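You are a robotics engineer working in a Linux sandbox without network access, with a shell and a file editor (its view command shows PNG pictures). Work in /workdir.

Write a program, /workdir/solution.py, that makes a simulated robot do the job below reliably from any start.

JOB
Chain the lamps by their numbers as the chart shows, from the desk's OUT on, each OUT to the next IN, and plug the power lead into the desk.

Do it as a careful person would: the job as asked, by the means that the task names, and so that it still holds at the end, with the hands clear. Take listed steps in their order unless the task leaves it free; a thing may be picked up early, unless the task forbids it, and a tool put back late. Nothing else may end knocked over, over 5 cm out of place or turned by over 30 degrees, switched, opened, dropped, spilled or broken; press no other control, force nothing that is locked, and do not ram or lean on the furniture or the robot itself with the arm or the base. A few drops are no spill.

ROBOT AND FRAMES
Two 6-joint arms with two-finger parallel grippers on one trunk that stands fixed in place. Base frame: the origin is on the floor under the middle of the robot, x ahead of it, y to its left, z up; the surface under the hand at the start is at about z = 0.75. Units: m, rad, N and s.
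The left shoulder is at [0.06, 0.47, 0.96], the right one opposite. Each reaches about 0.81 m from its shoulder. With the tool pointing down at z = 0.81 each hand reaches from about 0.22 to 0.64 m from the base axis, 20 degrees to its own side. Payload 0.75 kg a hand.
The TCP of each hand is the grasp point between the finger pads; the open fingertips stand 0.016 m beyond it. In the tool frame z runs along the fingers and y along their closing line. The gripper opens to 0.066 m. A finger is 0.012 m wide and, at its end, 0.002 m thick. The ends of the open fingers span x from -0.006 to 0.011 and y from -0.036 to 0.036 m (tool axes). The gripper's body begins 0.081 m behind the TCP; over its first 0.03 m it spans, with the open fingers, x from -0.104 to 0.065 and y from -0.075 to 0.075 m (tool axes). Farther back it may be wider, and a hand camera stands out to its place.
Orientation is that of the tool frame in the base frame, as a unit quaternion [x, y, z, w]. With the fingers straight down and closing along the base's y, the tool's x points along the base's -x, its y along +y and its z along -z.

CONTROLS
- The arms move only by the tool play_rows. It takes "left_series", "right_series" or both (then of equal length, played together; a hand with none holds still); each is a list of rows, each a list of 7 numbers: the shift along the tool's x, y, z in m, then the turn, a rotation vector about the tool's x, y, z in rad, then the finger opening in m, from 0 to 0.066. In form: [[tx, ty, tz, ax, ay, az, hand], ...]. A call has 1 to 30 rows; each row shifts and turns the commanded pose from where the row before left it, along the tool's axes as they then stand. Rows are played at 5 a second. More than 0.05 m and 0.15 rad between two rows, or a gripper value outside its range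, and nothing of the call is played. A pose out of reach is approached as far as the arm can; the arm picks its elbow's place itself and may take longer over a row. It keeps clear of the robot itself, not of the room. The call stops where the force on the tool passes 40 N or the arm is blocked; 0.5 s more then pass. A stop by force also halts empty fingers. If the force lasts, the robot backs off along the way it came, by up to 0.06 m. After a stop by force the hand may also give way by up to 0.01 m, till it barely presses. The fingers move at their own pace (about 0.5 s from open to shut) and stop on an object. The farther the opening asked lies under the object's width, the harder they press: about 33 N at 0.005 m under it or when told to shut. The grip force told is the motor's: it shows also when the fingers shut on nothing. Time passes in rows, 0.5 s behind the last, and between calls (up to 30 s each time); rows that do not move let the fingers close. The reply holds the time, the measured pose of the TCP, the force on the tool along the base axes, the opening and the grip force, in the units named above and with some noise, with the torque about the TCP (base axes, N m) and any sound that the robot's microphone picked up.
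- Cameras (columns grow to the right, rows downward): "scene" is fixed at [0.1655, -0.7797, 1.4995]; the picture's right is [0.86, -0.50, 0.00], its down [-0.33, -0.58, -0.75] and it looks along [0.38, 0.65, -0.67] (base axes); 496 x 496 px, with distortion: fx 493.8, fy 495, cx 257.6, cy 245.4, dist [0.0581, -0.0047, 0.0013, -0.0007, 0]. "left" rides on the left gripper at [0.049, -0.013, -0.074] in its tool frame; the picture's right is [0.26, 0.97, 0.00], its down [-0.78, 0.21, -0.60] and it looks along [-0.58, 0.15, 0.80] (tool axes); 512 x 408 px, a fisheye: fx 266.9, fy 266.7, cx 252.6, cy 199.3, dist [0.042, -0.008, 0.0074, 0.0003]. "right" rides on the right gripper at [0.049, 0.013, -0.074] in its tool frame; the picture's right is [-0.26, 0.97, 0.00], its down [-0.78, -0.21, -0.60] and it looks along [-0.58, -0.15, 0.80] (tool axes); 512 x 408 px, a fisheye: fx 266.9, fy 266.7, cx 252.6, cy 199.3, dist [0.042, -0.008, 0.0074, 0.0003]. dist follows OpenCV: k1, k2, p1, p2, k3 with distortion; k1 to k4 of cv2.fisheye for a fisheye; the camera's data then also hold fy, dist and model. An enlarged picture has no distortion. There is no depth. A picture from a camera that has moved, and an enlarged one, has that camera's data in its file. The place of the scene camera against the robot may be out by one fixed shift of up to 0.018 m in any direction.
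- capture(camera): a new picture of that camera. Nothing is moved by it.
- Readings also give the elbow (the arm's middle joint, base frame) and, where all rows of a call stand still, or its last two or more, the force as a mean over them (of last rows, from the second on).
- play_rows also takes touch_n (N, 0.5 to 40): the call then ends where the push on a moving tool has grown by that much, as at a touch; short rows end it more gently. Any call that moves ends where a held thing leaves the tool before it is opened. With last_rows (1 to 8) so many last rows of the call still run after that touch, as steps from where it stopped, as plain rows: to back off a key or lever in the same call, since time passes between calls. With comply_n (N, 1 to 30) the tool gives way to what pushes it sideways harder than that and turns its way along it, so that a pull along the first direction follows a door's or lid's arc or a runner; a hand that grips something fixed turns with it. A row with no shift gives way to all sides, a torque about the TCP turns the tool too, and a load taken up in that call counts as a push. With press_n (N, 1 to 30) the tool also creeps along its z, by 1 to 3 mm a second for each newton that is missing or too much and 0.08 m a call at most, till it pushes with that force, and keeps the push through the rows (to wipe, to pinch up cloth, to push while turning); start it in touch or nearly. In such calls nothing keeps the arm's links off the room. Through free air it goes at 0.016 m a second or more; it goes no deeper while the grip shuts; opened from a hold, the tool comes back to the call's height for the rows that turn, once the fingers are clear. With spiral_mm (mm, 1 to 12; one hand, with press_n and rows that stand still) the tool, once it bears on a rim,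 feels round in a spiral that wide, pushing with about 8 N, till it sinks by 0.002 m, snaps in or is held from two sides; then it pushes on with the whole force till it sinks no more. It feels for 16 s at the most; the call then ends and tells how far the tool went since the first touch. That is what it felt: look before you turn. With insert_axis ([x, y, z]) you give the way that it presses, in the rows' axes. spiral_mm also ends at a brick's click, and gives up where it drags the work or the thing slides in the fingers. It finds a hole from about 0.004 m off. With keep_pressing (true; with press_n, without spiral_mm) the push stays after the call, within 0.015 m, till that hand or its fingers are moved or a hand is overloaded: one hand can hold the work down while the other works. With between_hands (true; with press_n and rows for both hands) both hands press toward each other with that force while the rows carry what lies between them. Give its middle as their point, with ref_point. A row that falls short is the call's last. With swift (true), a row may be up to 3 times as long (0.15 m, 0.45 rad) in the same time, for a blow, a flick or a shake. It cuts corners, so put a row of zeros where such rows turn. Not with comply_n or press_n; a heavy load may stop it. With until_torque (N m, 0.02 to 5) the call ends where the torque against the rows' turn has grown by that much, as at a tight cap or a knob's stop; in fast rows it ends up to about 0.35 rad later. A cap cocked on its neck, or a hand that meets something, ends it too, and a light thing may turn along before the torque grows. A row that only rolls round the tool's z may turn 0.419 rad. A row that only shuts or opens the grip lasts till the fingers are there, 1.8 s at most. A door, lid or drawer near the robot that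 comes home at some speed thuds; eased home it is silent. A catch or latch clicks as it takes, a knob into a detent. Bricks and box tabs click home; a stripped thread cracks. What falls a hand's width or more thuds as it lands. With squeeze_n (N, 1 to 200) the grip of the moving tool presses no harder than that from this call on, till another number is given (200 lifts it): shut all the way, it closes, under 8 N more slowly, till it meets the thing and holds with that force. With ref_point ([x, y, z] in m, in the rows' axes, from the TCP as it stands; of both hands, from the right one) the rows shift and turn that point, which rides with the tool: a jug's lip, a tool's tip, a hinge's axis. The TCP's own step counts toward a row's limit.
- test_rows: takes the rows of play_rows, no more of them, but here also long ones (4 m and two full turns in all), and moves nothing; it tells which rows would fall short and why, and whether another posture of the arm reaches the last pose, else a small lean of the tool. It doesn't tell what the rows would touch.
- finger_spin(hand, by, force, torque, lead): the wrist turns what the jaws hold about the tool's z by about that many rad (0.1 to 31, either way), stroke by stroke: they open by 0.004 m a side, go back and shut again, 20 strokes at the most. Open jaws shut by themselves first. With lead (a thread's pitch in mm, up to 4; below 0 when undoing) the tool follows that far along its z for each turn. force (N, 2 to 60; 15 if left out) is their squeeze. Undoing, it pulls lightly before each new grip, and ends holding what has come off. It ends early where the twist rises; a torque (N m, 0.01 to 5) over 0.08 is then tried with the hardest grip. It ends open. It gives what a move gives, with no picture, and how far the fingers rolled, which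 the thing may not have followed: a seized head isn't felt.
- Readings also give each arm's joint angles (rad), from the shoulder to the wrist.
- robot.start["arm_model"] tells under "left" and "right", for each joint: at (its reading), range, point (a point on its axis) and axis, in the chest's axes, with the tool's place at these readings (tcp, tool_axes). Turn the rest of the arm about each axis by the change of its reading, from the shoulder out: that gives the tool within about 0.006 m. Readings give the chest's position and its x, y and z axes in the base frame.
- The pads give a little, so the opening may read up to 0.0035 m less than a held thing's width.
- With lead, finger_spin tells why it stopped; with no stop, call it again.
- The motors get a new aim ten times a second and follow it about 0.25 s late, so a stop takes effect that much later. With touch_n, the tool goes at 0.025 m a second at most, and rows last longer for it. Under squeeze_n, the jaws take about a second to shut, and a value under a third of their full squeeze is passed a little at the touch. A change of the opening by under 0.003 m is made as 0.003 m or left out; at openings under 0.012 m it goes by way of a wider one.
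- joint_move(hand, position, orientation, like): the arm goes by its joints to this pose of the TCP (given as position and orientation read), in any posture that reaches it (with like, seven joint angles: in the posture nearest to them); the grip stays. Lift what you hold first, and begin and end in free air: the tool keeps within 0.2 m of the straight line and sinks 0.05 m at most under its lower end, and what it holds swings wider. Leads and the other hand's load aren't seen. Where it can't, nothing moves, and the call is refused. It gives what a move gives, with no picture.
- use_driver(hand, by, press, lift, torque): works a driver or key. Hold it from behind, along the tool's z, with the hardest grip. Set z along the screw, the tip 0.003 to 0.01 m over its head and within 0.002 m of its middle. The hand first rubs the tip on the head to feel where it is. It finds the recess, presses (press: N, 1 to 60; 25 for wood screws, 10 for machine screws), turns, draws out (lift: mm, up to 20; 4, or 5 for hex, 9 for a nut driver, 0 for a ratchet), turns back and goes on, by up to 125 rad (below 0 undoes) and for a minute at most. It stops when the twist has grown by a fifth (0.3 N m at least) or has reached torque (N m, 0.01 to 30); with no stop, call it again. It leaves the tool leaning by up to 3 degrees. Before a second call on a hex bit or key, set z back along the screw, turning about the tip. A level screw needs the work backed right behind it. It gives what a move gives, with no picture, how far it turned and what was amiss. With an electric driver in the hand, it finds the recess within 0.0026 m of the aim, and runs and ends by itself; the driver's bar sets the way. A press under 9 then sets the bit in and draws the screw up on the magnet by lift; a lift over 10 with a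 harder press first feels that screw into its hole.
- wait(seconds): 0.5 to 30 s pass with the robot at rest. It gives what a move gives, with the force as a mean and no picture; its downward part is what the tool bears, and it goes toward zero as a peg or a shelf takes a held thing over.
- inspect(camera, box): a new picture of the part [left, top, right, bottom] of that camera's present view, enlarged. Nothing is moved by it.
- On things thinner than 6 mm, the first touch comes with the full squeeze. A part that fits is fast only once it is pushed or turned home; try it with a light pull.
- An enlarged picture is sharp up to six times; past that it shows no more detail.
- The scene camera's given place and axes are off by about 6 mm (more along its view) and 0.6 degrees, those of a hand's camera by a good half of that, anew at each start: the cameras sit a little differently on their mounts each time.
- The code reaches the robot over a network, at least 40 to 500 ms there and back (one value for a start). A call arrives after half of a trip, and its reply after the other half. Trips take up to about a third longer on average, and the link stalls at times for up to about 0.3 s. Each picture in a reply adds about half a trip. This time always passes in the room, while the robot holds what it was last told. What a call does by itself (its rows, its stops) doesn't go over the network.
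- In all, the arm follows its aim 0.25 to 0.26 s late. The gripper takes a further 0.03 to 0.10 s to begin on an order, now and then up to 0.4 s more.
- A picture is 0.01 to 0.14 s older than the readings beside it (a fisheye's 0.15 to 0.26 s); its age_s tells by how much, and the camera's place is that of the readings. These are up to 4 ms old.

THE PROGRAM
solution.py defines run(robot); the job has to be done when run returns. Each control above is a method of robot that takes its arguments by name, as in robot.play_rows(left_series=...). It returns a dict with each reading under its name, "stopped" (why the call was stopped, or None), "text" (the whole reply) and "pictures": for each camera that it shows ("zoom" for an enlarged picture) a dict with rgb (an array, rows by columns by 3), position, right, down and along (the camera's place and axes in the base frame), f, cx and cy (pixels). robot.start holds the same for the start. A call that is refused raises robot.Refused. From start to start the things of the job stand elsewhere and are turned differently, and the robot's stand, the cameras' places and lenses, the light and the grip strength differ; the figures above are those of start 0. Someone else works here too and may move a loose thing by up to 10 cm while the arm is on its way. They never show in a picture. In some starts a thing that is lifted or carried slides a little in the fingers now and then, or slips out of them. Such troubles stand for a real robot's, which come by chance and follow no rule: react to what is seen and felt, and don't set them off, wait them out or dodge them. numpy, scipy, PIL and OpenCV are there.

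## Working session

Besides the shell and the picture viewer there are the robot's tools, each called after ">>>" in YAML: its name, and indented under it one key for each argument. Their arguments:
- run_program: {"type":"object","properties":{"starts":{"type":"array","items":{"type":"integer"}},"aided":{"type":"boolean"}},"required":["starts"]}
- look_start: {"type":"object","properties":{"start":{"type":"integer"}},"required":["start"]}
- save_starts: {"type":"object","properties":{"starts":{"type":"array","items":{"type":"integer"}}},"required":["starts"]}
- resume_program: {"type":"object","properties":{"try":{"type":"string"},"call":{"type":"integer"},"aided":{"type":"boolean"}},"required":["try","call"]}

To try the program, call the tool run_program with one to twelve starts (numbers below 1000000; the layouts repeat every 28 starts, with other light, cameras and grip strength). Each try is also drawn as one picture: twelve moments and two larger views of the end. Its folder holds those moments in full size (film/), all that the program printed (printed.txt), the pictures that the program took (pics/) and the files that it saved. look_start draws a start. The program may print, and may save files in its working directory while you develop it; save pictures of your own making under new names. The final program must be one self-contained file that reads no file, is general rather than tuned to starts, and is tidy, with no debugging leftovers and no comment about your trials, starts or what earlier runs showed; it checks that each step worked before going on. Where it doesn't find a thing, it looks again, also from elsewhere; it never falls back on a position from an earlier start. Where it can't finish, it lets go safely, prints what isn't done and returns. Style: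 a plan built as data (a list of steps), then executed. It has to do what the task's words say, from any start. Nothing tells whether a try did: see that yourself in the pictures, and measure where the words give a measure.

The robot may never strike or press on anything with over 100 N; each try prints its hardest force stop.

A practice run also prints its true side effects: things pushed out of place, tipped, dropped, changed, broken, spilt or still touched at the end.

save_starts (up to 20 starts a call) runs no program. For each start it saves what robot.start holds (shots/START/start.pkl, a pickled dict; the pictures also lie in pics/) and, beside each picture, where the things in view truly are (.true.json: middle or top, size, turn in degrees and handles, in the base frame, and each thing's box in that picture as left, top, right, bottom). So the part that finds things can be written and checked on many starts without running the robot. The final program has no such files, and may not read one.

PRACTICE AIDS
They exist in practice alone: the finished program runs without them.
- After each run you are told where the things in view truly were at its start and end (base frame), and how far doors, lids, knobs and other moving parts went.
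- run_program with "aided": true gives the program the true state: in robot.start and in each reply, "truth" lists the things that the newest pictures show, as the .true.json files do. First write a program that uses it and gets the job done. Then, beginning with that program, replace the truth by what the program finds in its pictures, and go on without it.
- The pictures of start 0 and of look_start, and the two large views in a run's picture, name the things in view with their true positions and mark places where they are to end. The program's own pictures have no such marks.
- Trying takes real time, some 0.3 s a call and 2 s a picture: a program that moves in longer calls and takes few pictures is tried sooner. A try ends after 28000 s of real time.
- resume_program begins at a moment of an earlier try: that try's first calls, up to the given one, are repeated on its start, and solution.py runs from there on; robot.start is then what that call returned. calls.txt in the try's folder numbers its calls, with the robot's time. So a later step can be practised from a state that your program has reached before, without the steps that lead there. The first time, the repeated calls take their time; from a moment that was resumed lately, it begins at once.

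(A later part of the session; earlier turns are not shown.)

```bash
cd /workdir && wc -l src/*.py && cat src/f_job.py
```

```text
  266 src/a_base.py
  269 src/b_hand.py
  321 src/c_rig.py
  319 src/d_plugs.py
  208 src/e_dock.py
  557 src/f_job.py
 1940 total

# ---------------------------------------------------------------- the job

# Tilts and skews of a grasp, the most wanted first.
DOCKING_TILTS = np.array([18, 22, 26, 30, 35]) * DEG
CARRYING_TILTS = np.array([18, 8, 0, 26, 35]) * DEG
SKEWS = np.array([0, 22, -22]) * DEG
TRAVEL_HEIGHT = 0.82
CORD_SWING = 0.11       # the length over which a cord bends when its plug is moved aside
CORD_REACH = 0.27       # how far apart the cord lets its plugs lie without a pull
TIPPING_ROLL = 54 * DEG
SLIDING_PUSHES = (2, 5, 8, 11, 13, 15, *[17] * 10)
FLUSH = 3 * MM          # how far a plug that has clicked may seem to stand out
ATTEMPTS = 14


@dataclass(eq=False)
class Step:
    """Put a plug into a socket."""
    title: str
    socket: Socket
    plug: Plug              # as it was last seen
    twin: "Step" = None     # the step for the lead's other plug

    @property
    def colour(self):
        return self.plug.colour

    def hindrance(self, later, poses, margin=0.0):
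        """How far a later step's plug, at these poses, is in the way of this step's lead.

        It must keep out of the lanes before both sockets. Unless its own socket lies between
        them, it must also keep out of the cord's arch, which it would hook when carried out.
        """
        sockets = [step.socket for step in (self, self.twin) if step not in (None, later)]
        ends = np.array([socket.pose[:2, 3] for socket in sockets])
        half = np.ptp(ends[:, 1]) / 2
        depths = [socket.intrusion(poses, margin) for socket in sockets]
        if half and abs(later.socket.pose[1, 3] - ends[:, 1].mean()) > half:
            ahead, aside = ((poses @ np.r_[BODY.mean(axis=0), 1])[..., :2] - ends.mean(axis=0)).T
            arch = 0.05 + 0.11 * np.sqrt(np.maximum(1 - (aside / half) ** 2, 0))
            depths.append(np.minimum(arch + ahead, half - np.abs(aside)) + margin)
        return np.max(depths, axis=0)


def easiest(options, ease):
    """The first option that is easy, or else the least hard one, with its ease."""
    best = (None, -np.inf)
    for option in options:
        value = ease(option)
        if value > best[1]:
            best = (option, value)
        if value >= 1:
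            break
    return best


class Job:
    def __init__(self, robot):
        self.hands = [Hand(robot, "left"), Hand(robot, "right")]
        self.rig = Rig(self.hands)
        self.working = None     # the hand that is over the bench
        self.plan = []

    @property
    def waiting(self):
        """The steps that are still to be done, in their order."""
        return list(dict.fromkeys(step for step in self.plan if not step.socket.lead))

    # -- getting about

    def travel(self, hand, pose, pace=0.04):
        """Go to a pose, clear of all that lies on the bench, with the other hand out of the way."""
        if self.working not in (None, hand):
            self.park(self.working)
        self.working = hand
        start, end = (shifted(at, Z * max(TRAVEL_HEIGHT - at[2, 3], 0)) for at in (hand.pose, pose))
        rise, descent = ([way] if low[2, 3] < TRAVEL_HEIGHT else []
                         for way, low in ((start, hand.pose), (pose, pose)))
        hand.move(*rise, *hand.halfway(start, end), end, *descent, pace=pace)

    def park(self, hand):
        self.working = None
        self.travel(hand, pointing((0.30, 0.40 * hand.side, 1.0), 0))
        self.working = None

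    def hand_at(self, y):
        return self.hands[0] if y > 0 else self.hands[1]

    def view_from(self, hand, position, tilt, *part):
        """A picture from about this place, as far as the arm takes it with ease."""
        options = [pointing(position + Y * hand.side * aside, tilt + lean * DEG)
                   for aside in (0, 0.04, 0.08, 0.12) for lean in (0, -10, 10, -20)]
        hand.opening = WIDE_OPEN
        self.travel(hand, easiest(options, lambda pose: hand.ease(pose) + 0.3)[0])
        return hand.look(*part)

    # -- finding the lamps and the desk

    def find_fingers(self, hand):
        for x, y in ((0.27, 0.16), (0.25, 0.30), (0.30, 0.08), (0.22, 0.22)):
            self.travel(hand, pointing((x, y * hand.side, 0.95), 0))
            if hand.find_fingers():
                return
        raise Failure(f"the {hand.name} camera doesn't show its fingers")

    def find_row(self, hand):
        """About how far ahead the lamps' fronts stand."""
        if self.rig.units:
            return self.rig.front
        for x, y in ((0.36, 0.12), (0.36, 0.32), (0.42, 0.10), (0.30, 0.10)):
            view = self.view_from(hand, np.array([x, y * hand.side, 1.02]), 30 * DEG)
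            labels = label_places(view)
            if labels:
                return np.median(labels, axis=0)[0] - LABEL_CENTRE[0]
        raise Failure("no lamp is seen")

    def scan_row(self, hand, back, height, first):
        """Pass along the hand's half of the row till nothing more is to be found there."""
        front = self.find_row(hand)
        for y in hand.side * np.arange(first, 0.62, 0.11):
            view = self.view_from(hand, np.array([front - back, y, height]), 30 * DEG)
            self.rig.sight_lamps(hand, view)
            if self.rig.lamps and not self.rig.desk:
                self.rig.sight_desk(hand, view)
            outermost = max((unit.pose[1, 3] * hand.side for unit in self.rig.units), default=0)
            if y * hand.side > outermost + (0.05 if self.rig.desk else 0.2):
                break

    def survey(self):
        for hand in self.hands:
            self.park(hand)
        for back, height, first in ((0.07, 0.89, 0.03), (0.085, 0.90, 0.08), (0.055, 0.91, 0.05)):
            for hand in self.hands:
                if hand.mount is hand.given_mount:
                    self.find_fingers(hand)
                self.scan_row(hand, back, height, first)
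            if len(self.rig.lamps) == LAMP_COUNT and self.rig.desk:
                return
        desk = "the desk" if self.rig.desk else "no desk"
        raise Failure(f"{len(self.rig.lamps)} lamps and {desk} are seen")

    def sweep(self, count):
        """The y's from which the bench before the whole row is overlooked."""
        ys = [socket.pose[1, 3] for socket in self.rig.sockets]
        return np.linspace(min(ys) + 0.02, max(ys) + 0.02, count)

    def calibrate(self):
        """See the row once more, with the arms about as they are when they take plugs."""
        for y in self.sweep(6):
            hand = self.hand_at(y)
            view = self.view_from(hand, np.array([self.rig.front - 0.11, y, 0.92]), 0)
            self.rig.sight_again(hand, view)
        self.rig.note_gaps()

    # -- finding plugs

    def overlook(self, x, y, height=1.0):
        """The map of the bench round a place."""
        front = self.rig.front_at(y)
        middle = np.array([min(x, front - 0.105), y, BENCH])
        view = self.view_from(self.hand_at(y), np.array([middle[0] - 0.055, y, height]), 8 * DEG,
                              middle, 120)
        for socket in self.rig.sockets:
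            if socket.lead:
                Plug(socket.lead, socket.pose).hide(view)
        return Overview(view, front)

    def find_leads(self):
        """Each lead as its left and its right plug, seen from the bend of its cord."""
        found = {colour: [] for colour in LEAD_COLOURS}
        for back, count, enough in ((0.10, 5, 2), (0.21, 5, 1), (0.13, 8, 1)):
            for y in self.sweep(count)[::-1]:
                overview = self.overlook(self.rig.front - back, y)
                for colour, known in found.items():
                    clear = [plug for plug in overview.plugs(colour) if plug.quality > 0.6]
                    found[colour] = distinct(known + clear)[:2]
            if all(len(plugs) >= enough for plugs in found.values()):
                return [self.left_and_right(plugs) for plugs in found.values()]
        missing = [colour for colour, plugs in found.items() if not plugs]
        raise Failure(f"no {' or '.join(missing)} lead is seen")

    @staticmethod
    def left_and_right(plugs):
        """A lead's plugs in the order that leaves its cord uncrossed; from one, a guess at both."""
        leftward = unit_vector(sum(plug.lying[:3, 1] for plug in plugs) + 0.5 * Y)
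        if len(plugs) == 1:
            return [Plug(plugs[0].colour, shifted(plugs[0].pose, side * leftward * 28 * MM))
                    for side in (1, -1)]
        return sorted(plugs, key=lambda plug: -leftward @ plug.middle)

    def identify(self, plugs):
        """Give plugs of one colour to the steps whose plugs lay nearest; tells which these are."""
        steps = [step for step in self.waiting if plugs and step.colour == plugs[0].colour]
        apart = [[np.sum((step.plug.middle - plug.middle) ** 2) for plug in plugs]
                 for step in steps]
        pairs = list(zip(*linear_sum_assignment(apart))) if steps else []
        for row, column in pairs:
            steps[row].plug = plugs[column]
        return [steps[row] for row, _ in pairs]

    def find_plug(self, step, overview):
        """Find a step's plug anew, from farther and farther round; or else the lead's other one."""
        wanted = sum(other.colour == step.colour for other in self.waiting)
        x, y = np.mean([other.plug.middle[:2] for other in self.waiting
                        if other.colour == step.colour], axis=0)
        places = [(x, y), step.plug.middle[:2]]
        places += [(x - 0.06, y + aside, 0.96) for aside in (0.07, -0.07)]
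        places += [(self.rig.front - back, along) for back in (0.10, 0.21)
                   for along in sorted(self.sweep(5), key=lambda along: abs(along - y))]
        found = [plug for plug in overview.plugs(step.colour)
                 if abs(plug.middle[1] - overview.view.eye[1]) < 0.1]
        for index, position in enumerate(places):
            clear = sum(plug.quality > 0.65 for plug in found)
            if clear >= wanted or (found and index >= (4 if clear else 9)):
                break
            found = distinct(found + self.overlook(*position).plugs(step.colour))
        if not found:
            raise Failure(f"no loose {step.colour} plug is seen")
        if step not in self.identify(found[:wanted]):
            step.plug, step.twin.plug = step.twin.plug, step.plug

    # -- choosing how to take a plug and where to put it

    def grasp_ease(self, grasp, plug_pose):
        tool = plug_pose @ grasp.pose
        if self.rig.clearance(tool, grasp.opening) < 2 * MM:
            return -1.0
        return grasp.hand.ease(tool) + 0.3

    @staticmethod
    def dock_ease(grasp, socket):
        return min(grasp.hand.ease(socket.pose @ frame(-X * back) @ grasp.shut.pose)
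                   for back in (0, STAND_OFF + 10 * MM))

    def best_docker(self, socket):
        return easiest((Grasp(*way) for way in product(self.hands, DOCKING_TILTS)),
                       lambda grasp: self.dock_ease(grasp, socket))[0]

    def grasps(self, plug, attempt, tilts, skews):
        """The ways to take a plug, with the fingers where least lies in their way."""
        overview = plug.overview
        clutter = overview.clutter(plug)

        def in_the_way(along, half):
            zone = lattice(9, half, 0, step=1.5) + X * (along - 2 * MM)
            return overview.at(clutter, place(plug.lying, zone)).mean()

        along, snug = Grasp.along, in_the_way(Grasp.along, 24) > 0.03 or attempt % 4 == 3
        if snug:
            alongs = np.roll([-17 * MM, -24 * MM, -10 * MM], -(attempt // 2))
            along = min(alongs, key=lambda at: in_the_way(at, 12) - 0.03 * (at == alongs[0]))
        return [Grasp(hand, tilt, skew, along, snug)
                for skew in skews for hand in self.hands for tilt in tilts]

    def docking_grasp(self, plug, socket, attempt):
        """A grasp that takes the plug from where it lies right into the socket, or None."""
        grasps = self.grasps(plug, attempt, DOCKING_TILTS, SKEWS)
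        docking = {grasp: self.dock_ease(grasp, socket) for grasp in grasps if not grasp.skew}
        grasp, ease = easiest(grasps, lambda grasp: min(
            docking[grasp.shut], self.grasp_ease(grasp, plug.lying)) - 0.3 * abs(grasp.skew))
        return grasp if ease > min(0.6 - 0.04 * attempt, max(docking.values()) - 0.2) else None

    def carrying_grasp(self, plug, attempt):
        """Any grasp that takes the plug from where it lies, or None."""
        grasps = self.grasps(plug, attempt, CARRYING_TILTS, (*SKEWS, np.pi))
        narrow = [replace(grasp, along=along * MM, snug=True)
                  for along in (-17, -24, -10, -29) for grasp in grasps]
        for options in (grasps, narrow):
            grasp, ease = easiest(options, lambda grasp: self.grasp_ease(grasp, plug.lying))
            if ease >= 0.3:
                return grasp
        return None

    def free_spot(self, step, plug, ease, roll=0.0):
        """A near place, free and with ease(place) good, where the plug's cord will let it lie."""
        overview, anchor = plug.overview, place(plug.lying, -X * (CORD_SWING + 16 * MM))
        middles = plug.middle + lattice(140, 200, 0, step=10)
        middles = middles[np.linalg.norm(middles - anchor, axis=1) > 0.8 * CORD_SWING]
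        yaws = np.arctan2(*(middles - anchor)[:, 1::-1].T)
        spots = np.array([level((*middle[:2], BENCH + BODY[1, 2]), yaw) @ frame(-BODY.mean(axis=0))
                          for middle, yaw in zip(middles, yaws)])
        spine = np.array([[ahead * MM, 0, 0, 1] for ahead in (6, -8, -17, -28)])
        points = (spots @ spine.T).transpose(0, 2, 1)[..., :3]
        free = cv2.distanceTransform((overview.clutter(plug) == 0).astype(np.uint8), cv2.DIST_L2, 3)
        room = np.minimum(overview.at(free * overview.CELL, points),
                          self.rig.front_at(points[..., 1]) - 30 * MM - points[..., 0])
        cost = (np.linalg.norm(middles - plug.middle, axis=1) + 0.03 * np.abs(yaws)
                + 0.3 * np.abs(middles[:, 1] - step.socket.pose[1, 3])
                + 400 * np.mean(np.maximum(24 * MM - room, 0) ** 2, axis=1)
                + 0.05 * (1 - overview.at(overview.shown, points).mean(axis=1))
                + 12 * sum(socket.intrusion(spots) for socket in self.rig.sockets if socket.lead))
        waiting = self.waiting
        earlier = {other.colour: other for other in waiting[:waiting.index(step)]}
        for index, other in enumerate(earlier.values()):
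            cost += (3 if index else 12) * other.hindrance(step, spots, 8 * MM)
        if step.twin and step.twin.socket.lead:
            root = place(step.twin.socket.pose, BODY[0] * X)
            cost += 12 * np.maximum(np.linalg.norm(points[:, -1] - root, axis=1) - CORD_REACH, 0)
        rolled = frame(Z * 13 * MM, turn(X * roll)) if roll else np.eye(4)
        return easiest((spots[index] @ rolled for index in np.argsort(cost)), ease)

    # -- taking and putting down

    def take(self, grasp, plug):
        """Shut the fingers on a plug, leading them by pictures."""
        hand = grasp.hand
        hand.opening = grasp.opening
        self.travel(hand, shifted(plug.lying @ frame(-X * 12 * MM), Z * 30 * MM) @ grasp.pose)
        if not plug.follow(hand.look(plug.middle, half=100), 12, 28):
            raise Failure(f"the {plug.colour} plug isn't where it was seen")
        for height, learn in ((20, 0.9), (12, 0.6), (0, 0)):
            hand.glide(shifted(plug.lying @ grasp.pose, Z * height * MM), learn)
        view = hand.look(plug.middle, half=90)
        if not plug.follow(view, 5):
            raise Failure(f"the {plug.colour} plug isn't between the fingers")
        hand.grip(0.0)
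        return Hold(grasp, plug, view)

    def lift(self, hold):
        """Lift a plug a little, drawing it from under what may lie over it."""
        hand, plug = hold.hand, hold.plug
        backward, tip = -plug.lying[:3, 0], place(plug.pose, plug.tip[1] * X)
        near_row = np.clip(tip[0] - self.rig.front_at(tip[1]) + 50 * MM, 0, 35 * MM)
        drawn = hand.drawn(backward * max(-backward[0] * near_row, 40 * MM * hold.covered))
        hand.move(shifted(drawn, Z * 4 * MM), shifted(drawn, Z * 22 * MM), pace=0.015)
        hold.check()
        if hold.by_its_sides:
            hold.look()
        if hold.covered:
            hand.move(hand.drawn(backward * 30 * MM), pace=0.015)
            hold.look()

    @contextmanager
    def picked_up(self, grasp, plug):
        """Gives the hold on a lifted plug; if what follows fails, the plug is laid back."""
        hold, hand = self.take(grasp, plug), grasp.hand
        try:
            self.lift(hold)
            yield hold
        except Failure:
            if hand.opening == 0 and hand.gap > 5 * MM:
                hand.glide(shifted(hand.pose, -X * 20 * MM))
                self.carry(hold, shifted(hold.taken_at, Z * 20 * MM))
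                hand.glide(shifted(hold.taken_at, Z * 3 * MM))
            raise

    def let_go(self, hand):
        """Open the fingers without a jerk and take them up and back."""
        hand.relax()
        hand.grip(max(26 * MM, hand.opening))
        hand.move(shifted(hand.pose, (-8 * MM, 0, 40 * MM)), pace=0.015)

    def carry(self, hold, tool):
        """Go to a pose; a plug that has a cord over it is kept low, so as not to hoist that."""
        if np.linalg.norm(tool[:2, 3] - hold.hand.pose[:2, 3]) < 60 * MM and hold.covered:
            hold.hand.move(tool, pace=0.015)
        else:
            self.travel(hold.hand, tool, pace=0.025)

    def put_down(self, hold, spot):
        self.carry(hold, hold.tool_for(shifted(spot, Z * 18 * MM)))
        for height, learn in ((7, 0.8), (1, 0)):
            hold.hand.glide(hold.tool_for(shifted(spot, Z * height * MM)), learn)
        self.let_go(hold.hand)
        hold.plug.pose = spot

    def lay_free(self, step, hold, plug):
        """Put a plug that is covered or didn't lie flat down nearby, free and flat."""
        rolls, least = ((TIPPING_ROLL, -TIPPING_ROLL), 0) if hold.on_its_side else ((0,), 35 * MM)

        def ease(spot):
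            far_enough = np.linalg.norm(spot[:2, 3] - plug.pose[:2, 3]) >= least
            return self.grasp_ease(hold.grasp, spot) + 0.3 if far_enough else -1

        spots = [self.free_spot(step, plug, ease, roll) for roll in rolls]
        self.put_down(hold, max(spots, key=lambda found: min(found[1], 1) - np.linalg.norm(
            found[0][:3, 3] - plug.middle))[0])

    def set_aside(self, step, attempt, onward=lambda spot: 1):
        """Move a step's plug to a free place at which onward(place) is good."""
        plug, grasp = step.plug, self.carrying_grasp(step.plug, attempt)
        if not grasp:
            raise Failure(f"the {plug.colour} plug is out of reach")

        def ease_at(spot):
            there = onward(spot)
            return there if there < 0.3 else min(there, self.grasp_ease(grasp.shut, spot) + 0.3)

        spot, ease = self.free_spot(step, plug, ease_at)
        if ease < 0.3:
            raise Failure(f"there is no place for the {plug.colour} plug")
        with self.picked_up(grasp, plug) as hold:
            self.put_down(hold, spot)

    # -- one step

    def slide_back(self, socket):
        """Slide a socket's unit against the rail by its middle; a plug's push would turn it."""
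        face = level(socket.unit.pose[:3, 3] + Z * (SOCKET_HEIGHT + 6 * MM), self.rig.yaw)
        ways = (Grasp(*way, along=-4.6 * MM) for way in product(self.hands, DOCKING_TILTS[2:]))
        grasp = easiest(ways, lambda way: min(way.hand.ease(face @ frame(X * ahead) @ way.pose)
                                              for ahead in (-25 * MM, 15 * MM)))[0]
        hand, depth = grasp.hand, -2 * MM
        hand.opening = 12 * MM
        self.travel(hand, face @ frame(-X * 25 * MM) @ grasp.pose)
        for back, learn in ((14, 0.9), (7, 0.6), (2, 0)):
            hand.glide(face @ frame(-X * back * MM) @ grasp.pose, learn)
        for force in SLIDING_PUSHES:
            contact = face @ frame(X * (depth + 2 * MM))
            stopped = hand.press(contact @ grasp.pose, contact, force)
            before, depth = depth, between(face, hand.pose @ inverse(grasp.pose))[0]
            if stopped or (force == SLIDING_PUSHES[-1] and depth < before + MM):
                break
        hand.relax()
        hand.move(shifted(hand.pose, (-15 * MM, 0, 10 * MM)), pace=0.015)
        socket.unit.pose = level(socket.unit.pose[:3, 3] + X * max(depth - 2 * MM, 0), self.rig.yaw)
        socket.unit.backed = socket.unit.follow(self.look_at(socket, 0)) is not None

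    def in_the_way(self, step, overview):
        """A later step whose plug, as a map shows it, is in the way of this step's lead."""
        for colour in dict.fromkeys(later.colour for later in self.waiting):
            plugs = [plug for plug in overview.plugs(colour) if plug.quality > 0.6]
            for later in self.identify(plugs[:2]) if colour != step.colour else ():
                if step.hindrance(later, later.plug.lying) > 3 * MM:
                    return later
        return None

    def connect(self, step, attempt):
        """One round of a step: it clears the way, brings the plug within reach or plugs it in."""
        socket, clearing = step.socket, attempt < 6
        if socket.unit.doubted:
            socket.unit.follow(self.look_at(socket, 0))
        if not socket.unit.backed:
            self.slide_back(socket)
        suspects = [later.plug.middle for later in self.waiting if later.colour != step.colour
                    and clearing and step.hindrance(later, later.plug.lying) > 3 * MM]
        for position in (*suspects, socket.pose[:3, 3]):
            overview = self.overlook(*position[:2])
            later = clearing and self.in_the_way(step, overview)
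            if later and self.carrying_grasp(later.plug, attempt):
                return self.set_aside(later, attempt)
        self.find_plug(step, overview)
        if (step.twin in self.waiting and step.twin.plug.overview
                and (attempt == 10 or not self.carrying_grasp(step.plug, attempt))):
            step.plug, step.twin.plug = step.twin.plug, step.plug
        plug = copy(step.plug)
        grasp = self.docking_grasp(plug, socket, attempt)
        if not grasp:
            docker = self.best_docker(socket)
            return self.set_aside(step, attempt, lambda spot: self.grasp_ease(docker, spot))
        with self.picked_up(grasp, step.plug) as hold:
            if hold.covered or not hold.by_its_sides:
                return self.lay_free(step, hold, plug)
            docking = Docking(hold, socket)
            self.travel(hold.hand, docking.approach(-STAND_OFF - 15 * MM, (0, 10 * MM)), pace=0.025)
            docking.enter()
        socket.lead, socket.grasp = plug.colour, Grasp(grasp.hand, grasp.tilt)
        socket.unit.backed = socket.clicked = docking.push_home()
        return self.let_go(hold.hand)

    def look_at(self, socket, aside):
        """A near picture of a socket and the rest of its unit."""
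        hand = self.hand_at(socket.pose[1, 3])
        options = [pointing(place(socket.pose, (-back, aside, 0.06 + abs(aside))), tilt)
                   for back in (0.02, 0.04) for tilt in DOCKING_TILTS]
        hand.opening = WIDE_OPEN
        self.travel(hand, easiest(options, lambda pose: hand.ease(pose) + 0.4)[0])
        return hand.look(place(socket.pose, (0, -socket.offset / 2, 5 * MM)), half=110)

    def is_home(self, step):
        """Whether the step's plug sits right in its socket; one that stands out is pushed again."""
        socket, standing_out = step.socket, []
        for aside in (0, -socket.offset / 2, socket.offset / 2):
            view, plug = self.look_at(socket, aside), Plug(step.colour, socket.pose)
            seen, rest = plug.follow(view, 10, loose=False), copy(view)
            if seen:
                plug.hide(rest)
            unit_pose = socket.unit.follow(rest)
            if unit_pose is not None and socket.looks_empty(rest):
                socket.lead = None
                return False
            if seen and unit_pose is not None:
                gap = plug.standing_out(view, unit_pose @ frame(socket.centre))
                if gap < (FLUSH if socket.clicked else MM):
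                    return True
                standing_out.append((gap, plug))
        if socket.clicked and len(standing_out) < 2:
            print(f"{step.title}: the plug has clicked, but isn't seen clearly")
            return True
        if not standing_out:
            socket.lead = None
            return False
        gap, plug = min(standing_out, key=lambda entry: entry[0])
        docking = Docking(self.take(socket.grasp, plug), socket)
        docking.observe(with_tip=False)
        socket.clicked = docking.push_home() or (socket.clicked and gap < FLUSH + MM)
        self.let_go(docking.hand)
        return socket.clicked

    def carry_out(self, step):
        for attempt in range(ATTEMPTS):
            try:
                if not step.socket.lead:
                    self.connect(step, attempt)
                if step.socket.lead and self.is_home(step):
                    return
            except Failure as failure:
                print(f"{step.title}: {failure}")
                step.socket.unit.doubted = True
                if self.working:
                    self.let_go(self.working)
        raise Failure(f"{step.title} couldn't be plugged")

    def make_plan(self, leads):
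        """The steps in the chart's order, each link with the lead that lies nearest to it."""
        desk = self.rig.desk
        chain = [("the desk's OUT", next(socket for socket in desk.sockets if not socket.round))]
        for number, lamp in enumerate(self.rig.numbered_lamps(), 1):
            inlet, outlet = (lamp.sockets[index] for index in np.argsort(lamp.lettering))
            chain += [(f"lamp {number}'s IN", inlet), (f"lamp {number}'s OUT", outlet)]
        links = list(zip(chain[0::2], chain[1::2]))
        ends = np.array([[socket.pose[1, 3] for _, socket in link] for link in links])
        lying = np.array([[plug.middle[1] for plug in lead] for lead in leads])
        nearest = linear_sum_assignment((ends.mean(axis=1)[:, None] - lying.mean(axis=1)) ** 2)[1]
        steps = []
        for link, (start, end), index in zip(links, ends, nearest):
            plugs = leads[index] if start > end else leads[index][::-1]
            first, second = (Step(*named, plug) for named, plug in zip(link, plugs))
            first.twin, second.twin = second, first
            steps += [first, second]
        socket = next(socket for socket in desk.sockets if socket.round)
        power = Step("the desk's power socket", socket,
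                     Plug(POWER, socket.pose @ frame((-0.1, 0.05, 0))))
        # A step that is already done is only checked: so the chain is gone over before the power,
        # and the plug beside the power's once more after it.
        return steps + steps[::-1] + [power, steps[0]]


def run(robot):
    job = Job(robot)
    try:
        job.survey()
        job.calibrate()
        job.plan = job.make_plan(job.find_leads())
        for step in job.plan:
            job.carry_out(step)
    except (Failure, robot.Refused) as failure:
        undone = ", ".join(step.title for step in job.waiting) if job.plan else "any socket"
        print(f"Stopped: {failure}. Not plugged: {undone}.")
    for hand in job.hands:
        try:
            if hand.opening == 0:
                job.let_go(hand)
            job.park(hand)
        except (Failure, robot.Refused) as failure:
            print(f"The {hand.name} hand isn't parked: {failure}.")
```

```bash
cd /workdir && cat src/a_base.py src/b_hand.py
```

```text
"""Chain the lamps from the desk's OUT by their numbers, then plug in the power lead.

Everything is found with the hand cameras. Lamps, plugs and fingertips are located by
fitting their known outlines to edges in the pictures. The lamps also serve as the gauge
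on which each arm learns how far its true pose lies from its readings.
"""
import time
from contextlib import contextmanager
from copy import copy
from dataclasses import dataclass, field, replace
from itertools import product

import cv2
import numpy as np
from scipy.ndimage import gaussian_filter1d, map_coordinates
from scipy.optimize import linear_sum_assignment
from scipy.spatial.transform import Rotation

MM = 0.001
DEG = np.pi / 180
X, Y, Z = np.eye(3)
BENCH = 0.75
WIDE_OPEN = 66 * MM


class Failure(Exception):
    """A step didn't work; the message says why."""


# ---------------------------------------------------------------- geometry

def turn(vector):
    return cv2.Rodrigues(np.asarray(vector, float))[0]


def frame(position=(0, 0, 0), rotation=np.eye(3)):
    pose = np.eye(4)
    pose[:3, :3], pose[:3, 3] = rotation, position
    return pose


def motion(six):
    """The pose of a shift and a rotation vector."""
    return frame(six[:3], turn(six[3:]))


def inverse(pose):
    return frame(-pose[:3, :3].T @ pose[:3, 3], pose[:3, :3].T)


def between(first, second):
    """Shift and rotation vector from one pose to another, in the axes of the first."""
    pose = inverse(first) @ second
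    return np.r_[pose[:3, 3], Rotation.from_matrix(pose[:3, :3]).as_rotvec()]


def place(pose, points):
    return np.asarray(points) @ pose[:3, :3].T + pose[:3, 3]


def shifted(pose, shift):
    return frame(pose[:3, 3] + shift, pose[:3, :3])


def level(position, yaw=0.0):
    return frame(position, turn(Z * yaw))


def heading(pose):
    return np.arctan2(pose[1, 0], pose[0, 0])


def pointing(position, tilt, yaw=0.0):
    """A tool pose with the fingers down, leaning ahead by tilt, turned about z by yaw."""
    return frame(position, turn(Z * yaw) @ turn(-Y * tilt) @ np.diag([-1.0, 1.0, -1.0]))


def unit_vector(vector):
    return vector / np.linalg.norm(vector, axis=-1, keepdims=True)


def corners(low, high):
    return np.array(list(product(*zip(low, high))))


def lattice(*halves, step=1.0):
    """Points of a grid round the origin; its half sizes and its step are in millimetres."""
    axes = [np.arange(-half, half + step / 2, step) for half in halves]
    return np.array(list(product(*axes))) * MM


def pierces(eye, points, low, high):
    """Which of the lines from the eye through the points pass through a box."""
    steps = (np.array([low, high])[:, None] - eye) / (points - eye + 1e-12)
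    return steps.min(axis=0).max(axis=1) < steps.max(axis=0).min(axis=1)


# ---------------------------------------------------------------- pictures

def sample(image, pixels):
    """Interpolated values of a one-channel image at pixels given as column, row."""
    return map_coordinates(image, [pixels[..., 1], pixels[..., 0]], order=1, mode="nearest")


class View:
    """A picture with the pose of its camera and of the tool that carries it."""

    def __init__(self, picture):
        self.rgb = np.asarray(picture["rgb"], np.float32)
        self.grey = self.rgb.mean(axis=2)
        self.size = np.array(self.grey.shape[::-1])
        self.focal = np.array([picture["f"], picture.get("fy", picture["f"])])
        self.centre = np.array([picture["cx"], picture["cy"]])
        self.fisheye = np.array(picture["dist"]) if picture.get("model") == "fisheye" else None
        axes = np.column_stack([picture[name] for name in ("right", "down", "along")])
        self.pose = frame(picture["position"], Rotation.from_matrix(axes).as_matrix())
        self.joints = self.tool = self.blocked = None

    @property
    def eye(self):
        return self.pose[:3, 3]

    def project(self, points):
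        local = place(inverse(self.pose), points)
        across, depth = local[..., :2], local[..., 2:]
        if self.fisheye is None:
            return across / np.maximum(depth, MM) * self.focal + self.centre
        radius = np.maximum(np.linalg.norm(across, axis=-1, keepdims=True), 1e-9)
        angle = np.arctan2(radius, depth)
        bent = angle * np.polyval(np.r_[self.fisheye[::-1], 1], angle ** 2)
        return across / radius * bent * self.focal + self.centre

    def on_level(self, pixels, height):
        """Where the rays through these pixels meet a level plane."""
        across = (np.asarray(pixels, float) - self.centre) / self.focal
        if self.fisheye is not None:
            across = cv2.fisheye.undistortPoints(across[None], np.eye(3), self.fisheye)[0]
        rays = np.c_[across, np.ones(len(across))] @ self.pose[:3, :3].T
        return self.eye + rays * ((height - self.eye[2]) / np.minimum(rays[:, 2:], -1e-3))

    def shows(self, pixels, border=4):
        """Which pixels lie in the picture and not behind a finger."""
        inside = np.all((pixels > border) & (pixels < self.size - 1 - border), axis=-1)
        return inside & (sample(self.blocked, pixels) == 0)

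    def outline(self, points):
        """Mask of the convex body that has these corners."""
        mask = np.zeros(self.grey.shape, np.uint8)
        pixels = np.clip(self.project(points), -4000, 4000)
        cv2.fillConvexPoly(mask, cv2.convexHull(np.round(pixels).astype(np.int32)), 1)
        return mask


# ---------------------------------------------------------------- fitting outlines to edges
# An outline is an array with one row for each sample: its point, the edge's direction
# there, the direction in which the image's value is to fall, and 1 if any change will do.

def segment(start, end, falling, count, span=0.75):
    start, end = np.asarray(start, float), np.asarray(end, float)
    shares = 0.5 + np.linspace(-span, span, count)[:, None] / 2
    rest = np.r_[unit_vector(end - start), falling, 0]
    return np.c_[start + (end - start) * shares, np.tile(rest, (count, 1))]


def rectangle(centre, first, second, sign=1, count=5):
    """A rectangle with these half sides, bright inside (sign 1) or dark inside (-1)."""
    sides = ((first, second), (-first, second), (second, first), (-second, first))
    return np.vstack([segment(centre + out - along, centre + out + along,
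                              sign * unit_vector(out), count) for out, along in sides])


def edge_normals(view, pose, edges):
    """Pixels of an outline's samples, their normals, and the pixels a millimetre along these."""
    pixels = view.project(place(pose, edges[:, :3]))
    tangent = view.project(place(pose, edges[:, :3] + edges[:, 3:6] * MM)) - pixels
    falling = view.project(place(pose, edges[:, :3] + edges[:, 6:9] * MM)) - pixels
    normals = unit_vector(np.c_[-tangent[:, 1], tangent[:, 0]] + 1e-12)
    scale = np.sum(normals * falling, axis=1)
    return pixels, normals * np.sign(scale)[:, None], np.abs(scale)


def find_edges(view, image, pixels, normals, any_change, reach, least):
    """The steepest fall of the image along each normal, and whether it is a clear one."""
    extent = np.ceil(reach.max()) + 3
    offsets = np.arange(-extent, extent + 0.1, 0.5)
    lines = pixels[:, None] + normals[:, None] * offsets[:, None]

    def falls(layer):
        return -2 * gaussian_filter1d(sample(layer, lines), 1.6, axis=1, order=1)

    fall = falls(image)
    if any_change.any():
        change = np.linalg.norm([falls(view.rgb[..., layer]) for layer in range(3)], axis=0) / 1.5
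        fall[any_change] = change[any_change]
    nearness = 1 - 0.3 * (offsets / reach[:, None]) ** 2
    best = np.where(np.abs(offsets) <= reach[:, None], fall * nearness, -1e3).argmax(axis=1)
    before, peak, after = (fall[np.arange(len(best)), best + step] for step in (-1, 0, 1))
    bend = np.minimum(before - 2 * peak + after, -1e-6)
    found = offsets[best] + 0.5 * np.clip(0.5 * (before - after) / bend, -1, 1)
    clear = (peak > least) & (peak >= before - 0.3) & (peak >= after - 0.3)
    return pixels + normals * found[:, None], clear


def best_shift(view, image, pose, edges, shifts, depth=1.5 * MM, enough=50, toll=0.0):
    """The pose, among some shifted ones, whose outline shows most contrast, and that contrast.

    Each millimetre of shift costs the toll.
    """
    points = place(pose, edges[:, :3])[None] + shifts[:, None]
    across = edges[:, 6:9] @ pose[:3, :3].T * depth
    high, low = view.project(points - across), view.project(points + across)
    contrast = sample(image, high) - sample(image, low)
    if edges[:, 9].any():
        change = [sample(layer, high) - sample(layer, low) for layer in view.rgb.transpose(2, 0, 1)]
        contrast = np.where(edges[:, 9], np.linalg.norm(change, axis=0) / 1.5, contrast)
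    contrast = np.clip(contrast / enough, -1, 1) * (view.shows(high) & view.shows(low))
    scores = contrast.mean(axis=1) - toll * np.linalg.norm(shifts, axis=1) / MM
    return shifted(pose, shifts[scores.argmax()]), scores.max()


@dataclass
class Fit:
    pose: np.ndarray
    edges: np.ndarray
    agreeing: np.ndarray    # which samples lie on an edge
    visible: np.ndarray     # which samples the picture could show
    weights: np.ndarray     # the picture alone asks for weights @ between(pose, x) = target
    target: np.ndarray

    @property
    def share(self):
        return self.agreeing.sum() / max(self.visible.sum(), 1)


def fit_outline(view, image, pose, outline, spread, reaches, prior=None, least=4.0):
    """Refine a pose till outline(pose) lies on the image's edges.

    spread gives the standard deviations round the prior pose, along and about its axes;
    reaches gives, round by round, how many millimetres off an edge is looked for.
    """
    prior = pose if prior is None else prior
    stiffness = np.diag(1 / np.asarray(spread, float))
    for reach in reaches:
        edges = outline(pose)
        pixels, normals, scale = edge_normals(view, pose, edges)
        visible = view.shows(pixels) & (scale > 0.25)
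        window = np.clip(scale * reach, 1.5, 40)
        found, clear = find_edges(view, image, pixels, normals, edges[:, 9] > 0, window, least)
        noise = np.maximum(0.6, 0.2 * scale)
        for _ in range(3):
            points = edges[:, :3]
            pixels = view.project(place(pose, points))
            miss = np.sum((found - pixels) * normals, axis=1)
            slope = np.column_stack([
                np.sum((view.project(place(pose, points + axis * 1e-5)) - pixels) * normals, axis=1)
                for axis in (X, Y, Z)]) / 1e-5
            trust = (visible & clear) / (1 + (miss / (0.4 * window)) ** 2) / noise
            rows = np.c_[slope, np.cross(points, slope)] * trust[:, None]
            change = np.linalg.lstsq(np.vstack([rows, stiffness]),
                                     np.r_[miss * trust, -stiffness @ between(prior, pose)],
                                     rcond=None)[0]
            pose = pose @ motion(change)
    basis, weights = np.linalg.qr(rows)
    agreeing = visible & clear & (np.abs(miss) < np.maximum(1.0, 0.5 * scale))
    return Fit(pose, edges, agreeing, visible, weights, basis.T @ (miss * trust - rows @ change))


# ---------------------------------------------------------------- a hand and its arm

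MOVING_JOINTS = [0, 1, 3, 4, 5, 6]
FINGER_END = 16 * MM
FINGER_SPAN = (-1.1 * MM, 9.2 * MM)     # along the tool's x, at the finger's end
FINGER_TAPER = (-0.19, 0.23, 0.34)      # growth ahead, behind and outward, up from its end
FINGER_SPLAY = 0.1                      # how its inner face draws back, up from its end
GRIPPER_HULL = np.vstack([corners((-23, -75, -111), (23, 75, -81)),        # the fingers' rail
                          corners((-104, -25, -125), (-60, 25, -81)),      # the bracket ahead
                          corners((35, -28, -95), (65, 28, -62))]) * MM    # the camera
# How far a joint's aim may lie from the joint before friction lets it move: middle, half width.
SLACK_MIDDLE = np.array([0.0, -8.0, 3.8, -2.0, -3.0, 0.0]) * 1e-3
SLACK_HALF = np.array([2.5, 14.3, 7.3, 2.5, 3.5, 2.0]) * 1e-3
JOINT_STIFFNESS = np.array([65.0, 250.0, 350.0, 48.0, 150.0, 15.0])     # N m a radian
LONGEST_LAG = 74 * MM       # the arm counts as blocked when its aim leads by more
OUT_OF_REACH = "out of reach"
SETTLING_TIME = 0.55        # a picture is older than its readings, so the arm must have rested


def finger_outline(opening):
    (ahead, behind), (lead, trail, flare) = FINGER_SPAN, FINGER_TAPER
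    parts = []
    for side in (1, -1):
        front = np.array([ahead, side * opening / 2, FINGER_END])
        back = np.array([behind, side * opening / 2, FINGER_END])
        parts += [segment(front, back, -Z, 6, 0.6),
                  segment(front, front + np.array([lead, 0, -1]) * 24 * MM, side * Y, 8),
                  segment(back, back + np.array([trail, side * flare, -1]) * 24 * MM, -X, 8)]
    return np.vstack(parts)


def finger_body(opening, side, length, margin):
    """Corners of a finger's sections from its end up, grown by a margin."""
    (ahead, behind), (lead, trail, flare) = FINGER_SPAN, FINGER_TAPER
    sections = []
    for up in np.linspace(0, length, 6):
        low = (ahead + lead * up - margin, opening / 2 + FINGER_SPLAY * up - margin,
               FINGER_END - up)
        high = (behind + trail * up + margin, opening / 2 + flare * up + margin,
                FINGER_END - up + margin)
        sections.append(corners(low, high) * (1, side, 1))
    return np.vstack(sections)


class Hand:
    """One arm. Its methods take and give true poses, as far as it has learnt them."""

    def __init__(self, robot, name):
        self.robot, self.name = robot, name
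        self.side = 1 if name == "left" else -1
        start, model = robot.start, robot.start["arm_model"][name]
        chest = frame(start["chest position"], np.array(start["chest axes"]).T)
        self.rest = np.array(model["at"])[MOVING_JOINTS]
        self.limits = np.array(model["range"])[MOVING_JOINTS].T
        self.pivots = place(chest, np.array(model["point"])[MOVING_JOINTS])
        self.axes = unit_vector(np.array(model["axis"])[MOVING_JOINTS]) @ chest[:3, :3].T
        axes = Rotation.from_matrix(np.array(model["tool_axes"]).T).as_matrix()
        self.rest_pose = chest @ frame(model["tcp"], axes)
        self.camera_view = View(start["pictures"][name])
        self.given_mount = inverse(self.rest_pose) @ self.camera_view.pose
        self.mount = self.given_mount
        self.errors = np.zeros(15)      # joint offsets, tool offset, shift of the arm's foot
        self.aim = self.rest_pose       # the commanded pose
        self.drift = np.zeros(3)        # what a slow approach has learnt to add to the aim
        self.opening = WIDE_OPEN
        self.heard_snap = False
        self.unreached = []             # poses that the arm has fallen short of
        self.note(start)

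    # -- kinematics

    def chain(self, joints):
        """The tool's pose as the motors tell it, and its Jacobian."""
        pose, axes, pivots = np.eye(4), [], []
        for axis, pivot, angle in zip(self.axes, self.pivots, joints - self.rest):
            axes.append(pose[:3, :3] @ axis)
            pivots.append(place(pose, pivot))
            rotation = turn(axis * angle)
            pose = pose @ frame(pivot - rotation @ pivot, rotation)
        pose = pose @ self.rest_pose
        return pose, np.vstack([np.cross(axes, pose[:3, 3] - pivots).T, np.transpose(axes)])

    def solve(self, pose, joints):
        """Joint angles near the given ones at which the motors tell this pose."""
        for _ in range(40):
            reached, jacobian = self.chain(joints)
            miss = (between(reached, pose).reshape(2, 3) @ reached[:3, :3].T).ravel()
            if np.abs(miss).max() < 1e-5:
                break
            change = np.linalg.solve(jacobian.T @ jacobian + 1e-5 * np.eye(6), jacobian.T @ miss)
            joints = joints + change / max(1.0, np.abs(change).max() / 0.3)
        return joints

    def true_pose(self, joints, errors=None):
        errors = self.errors if errors is None else errors
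        return shifted(self.chain(joints + errors[:6])[0] @ motion(errors[6:12]), errors[12:])

    def true_joints(self, pose, joints):
        bare = shifted(pose, -self.errors[12:]) @ inverse(motion(self.errors[6:12]))
        return self.solve(bare, joints + self.errors[:6]) - self.errors[:6]

    @property
    def pose(self):
        return self.true_pose(self.joints)

    def posture(self, pose):
        """The joint angles for a pose, with the elbow up and the wrist bent down."""
        ahead, aside = pose[:2, 3] - self.pivots[0, :2]
        swing = -self.side * np.arctan2(aside, ahead)
        return self.true_joints(pose, np.array([swing, 0.3, 1.6, 0.0, 0.8, swing]))

    def halfway(self, start, end):
        """For a wide turn, the pose halfway that keeps the wrist from its stops; else nothing."""
        if np.linalg.norm(between(start, end)[3:]) < 120 * DEG:
            return []
        joints = (self.true_joints(start, self.joints) + self.posture(end)) / 2
        return [frame((start[:3, 3] + end[:3, 3]) / 2, self.true_pose(joints)[:3, :3])]

    def ease(self, pose):
        """How well the arm works at a pose: 1 freely, 0 stretched or with its wrist straight."""
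        joints = self.posture(pose)
        if (np.abs(between(self.true_pose(joints), pose)).max() > MM
                or any(np.abs(between(other, pose)).max() < 0.05 for other in self.unreached)):
            return -1.0
        elbow, roll, bend = joints[2:5]
        return min(1.0, (elbow - 0.4) / 0.7, (bend - 0.1) / 0.2, (1.5 - abs(roll)) / 0.4,
                   self.leeway(joints) / 0.25)

    def leeway(self, joints):
        """How far the nearest joint is from its end."""
        return np.min([joints - self.limits[0], self.limits[1] - joints])

    def drawn(self, way):
        """The tool's pose, shifted by as much of a way as the joints' ends allow."""
        for share in (1, 0.6, 0.3):
            pose = shifted(self.pose, way * share)
            if self.leeway(self.true_joints(pose, self.joints)) > 0.04:
                return pose
        return self.pose

    def note(self, reply):
        """Take in the readings of a reply."""
        rotation = Rotation.from_quat(reply[f"{self.name}_orientation"]).as_matrix()
        self.joints = self.solve(frame(reply[f"{self.name}_position"], rotation),
                                 np.array(reply[f"{self.name}_joint angles"])[MOVING_JOINTS])
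        self.gap = reply[f"{self.name}_finger_gap"]
        self.force = np.array(reply[f"{self.name}_contact_force"])
        self.heard_snap |= "snap" in str(reply.get("heard"))

    # -- moving

    def rows_to(self, aims, pace):
        """Rows that lead the aim along straight lines through these poses."""
        rows = []
        for aim in aims:
            whole = between(self.aim, aim)
            count = int(max(1, np.ceil(np.linalg.norm(whole[:3]) / pace),
                            np.ceil(np.linalg.norm(whole[3:]) / 0.12)))
            rows += [[*(turn(-whole[3:] * index / count) @ whole[:3] / count),
                      *(whole[3:] / count), self.opening] for index in range(count)]
            self.aim = aim
        return rows

    def play(self, rows):
        """Play rows; tells why they fell short or were stopped, or None."""
        for first in range(0, len(rows), 30):
            series = [[float(value) for value in row] for row in rows[first:first + 30]]
            reply = self.robot.play_rows(**{f"{self.name}_series": series})
            self.note(reply)
            if reply["stopped"] or OUT_OF_REACH in reply["text"]:
                self.aim = self.chain(self.joints)[0]
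                return reply["stopped"] or OUT_OF_REACH
        return None

    def go(self, rows, goal):
        """Play rows that have to bring the tool to its goal."""
        stopped = self.play(rows)
        if stopped == OUT_OF_REACH:
            self.unreached.append(goal)
        if stopped:
            raise Failure(f"the {self.name} arm didn't arrive ({stopped})")

    @staticmethod
    def lead(goal, start):
        """Joint aims that bring the joints from start to goal against their friction."""
        return goal + SLACK_MIDDLE + SLACK_HALF * np.tanh((goal - start) / 1.2e-3)

    def move(self, *poses, pace=0.04):
        """Go through the poses along straight lines."""
        aims, joints, last = [], self.joints, self.pose
        for pose in poses:
            whole = between(last, pose)
            for share in np.linspace(0.2, 1, 5):
                before, joints = joints, self.true_joints(last @ motion(whole * share), joints)
            aims.append(self.chain(self.lead(joints, before))[0])
            last = pose
        self.drift = np.zeros(3)
        self.go(self.rows_to(aims, pace), last)

    def aim_for(self, pose, force=None, point=None):
        """The aim at which the tool rests at a pose, pushing with a force at a point."""
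        goal = self.true_joints(pose, self.joints)
        if force is None:
            return shifted(self.chain(self.lead(goal, self.joints))[0], self.drift)
        start = self.true_joints(shifted(pose, -0.01 * unit_vector(force)), goal)
        torques = self.chain(goal)[1].T @ np.r_[force, np.cross(point - pose[:3, 3], force)]
        aims = self.lead(goal, start) + torques / JOINT_STIFFNESS
        return shifted(self.chain(aims)[0], self.drift)

    def glide(self, pose, learn=0.0):
        """A slow, short step; a share of what it misses by is added to the next ones."""
        self.go(self.rows_to([self.aim_for(pose)], 6 * MM), pose)
        self.drift = self.drift + learn * np.clip(pose[:3, 3] - self.pose[:3, 3], -8 * MM, 8 * MM)

    def press(self, pose, contact, force):
        """Push along a contact's x, and partly sideways if the aim would lead too far."""
        for share in np.arange(0, 0.71, 0.05):
            push = force * (contact[:3, 0] - share * self.side * contact[:3, 1])
            aim = self.aim_for(pose, push, contact[:3, 3])
            if np.linalg.norm(between(self.chain(self.joints)[0], aim)[:3]) < LONGEST_LAG:
                break
        return self.play(self.rows_to([aim], 6 * MM))

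    def relax(self):
        """Stop pushing, without moving."""
        self.play(self.rows_to([self.chain(self.joints + SLACK_MIDDLE)[0]], 10 * MM))

    def grip(self, opening):
        self.opening = opening
        self.play([[0, 0, 0, 0, 0, 0, opening]])

    # -- seeing

    def look(self, point=None, half=110):
        """A whole picture, or an enlarged one of the part round a point."""
        time.sleep(SETTLING_TIME)
        if point is None:
            view = View(self.robot.capture(camera=self.name)["pictures"][self.name])
        else:
            self.camera_view.pose = self.pose @ self.mount
            middle = np.clip(self.camera_view.project(point), half, self.camera_view.size - half)
            box = [int(value) for value in (*(middle - half), *(middle + half))]
            view = View(self.robot.inspect(camera=self.name, box=box)["pictures"]["zoom"])
        self.joints = view.joints = self.solve(view.pose @ inverse(self.given_mount), self.joints)
        self.locate(view)
        view.blocked = self.finger_mask(view, 1) | self.finger_mask(view, -1)
        return view

    def finger_mask(self, view, side):
        return view.outline(place(view.tool, finger_body(self.gap, side, 70 * MM, 0.7 * MM)))

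    def locate(self, view):
        view.tool = self.true_pose(view.joints)
        view.pose = view.tool @ self.mount

    def find_fingers(self):
        """Measure where the camera truly sits against the fingers; tells whether it worked."""
        view = self.look(place(self.pose, (4 * MM, 0, 8 * MM)), half=135)
        view.blocked[:] = 0
        image, edges = 1.5 * np.minimum(view.rgb.max(axis=2), 110), finger_outline(self.gap)
        shifts = lattice(8, 8, 12) @ view.tool[:3, :3].T
        rough = best_shift(view, image, view.tool, edges, shifts, depth=MM)[0]
        fit = fit_outline(view, image, rough, lambda _: edges, [3 * MM] * 3 + [0.2 * DEG] * 3,
                          (1.5, 1, 0.6), prior=view.tool)
        if fit.share > 0.7:
            self.mount = inverse(fit.pose) @ view.pose
        return fit.share > 0.7
```

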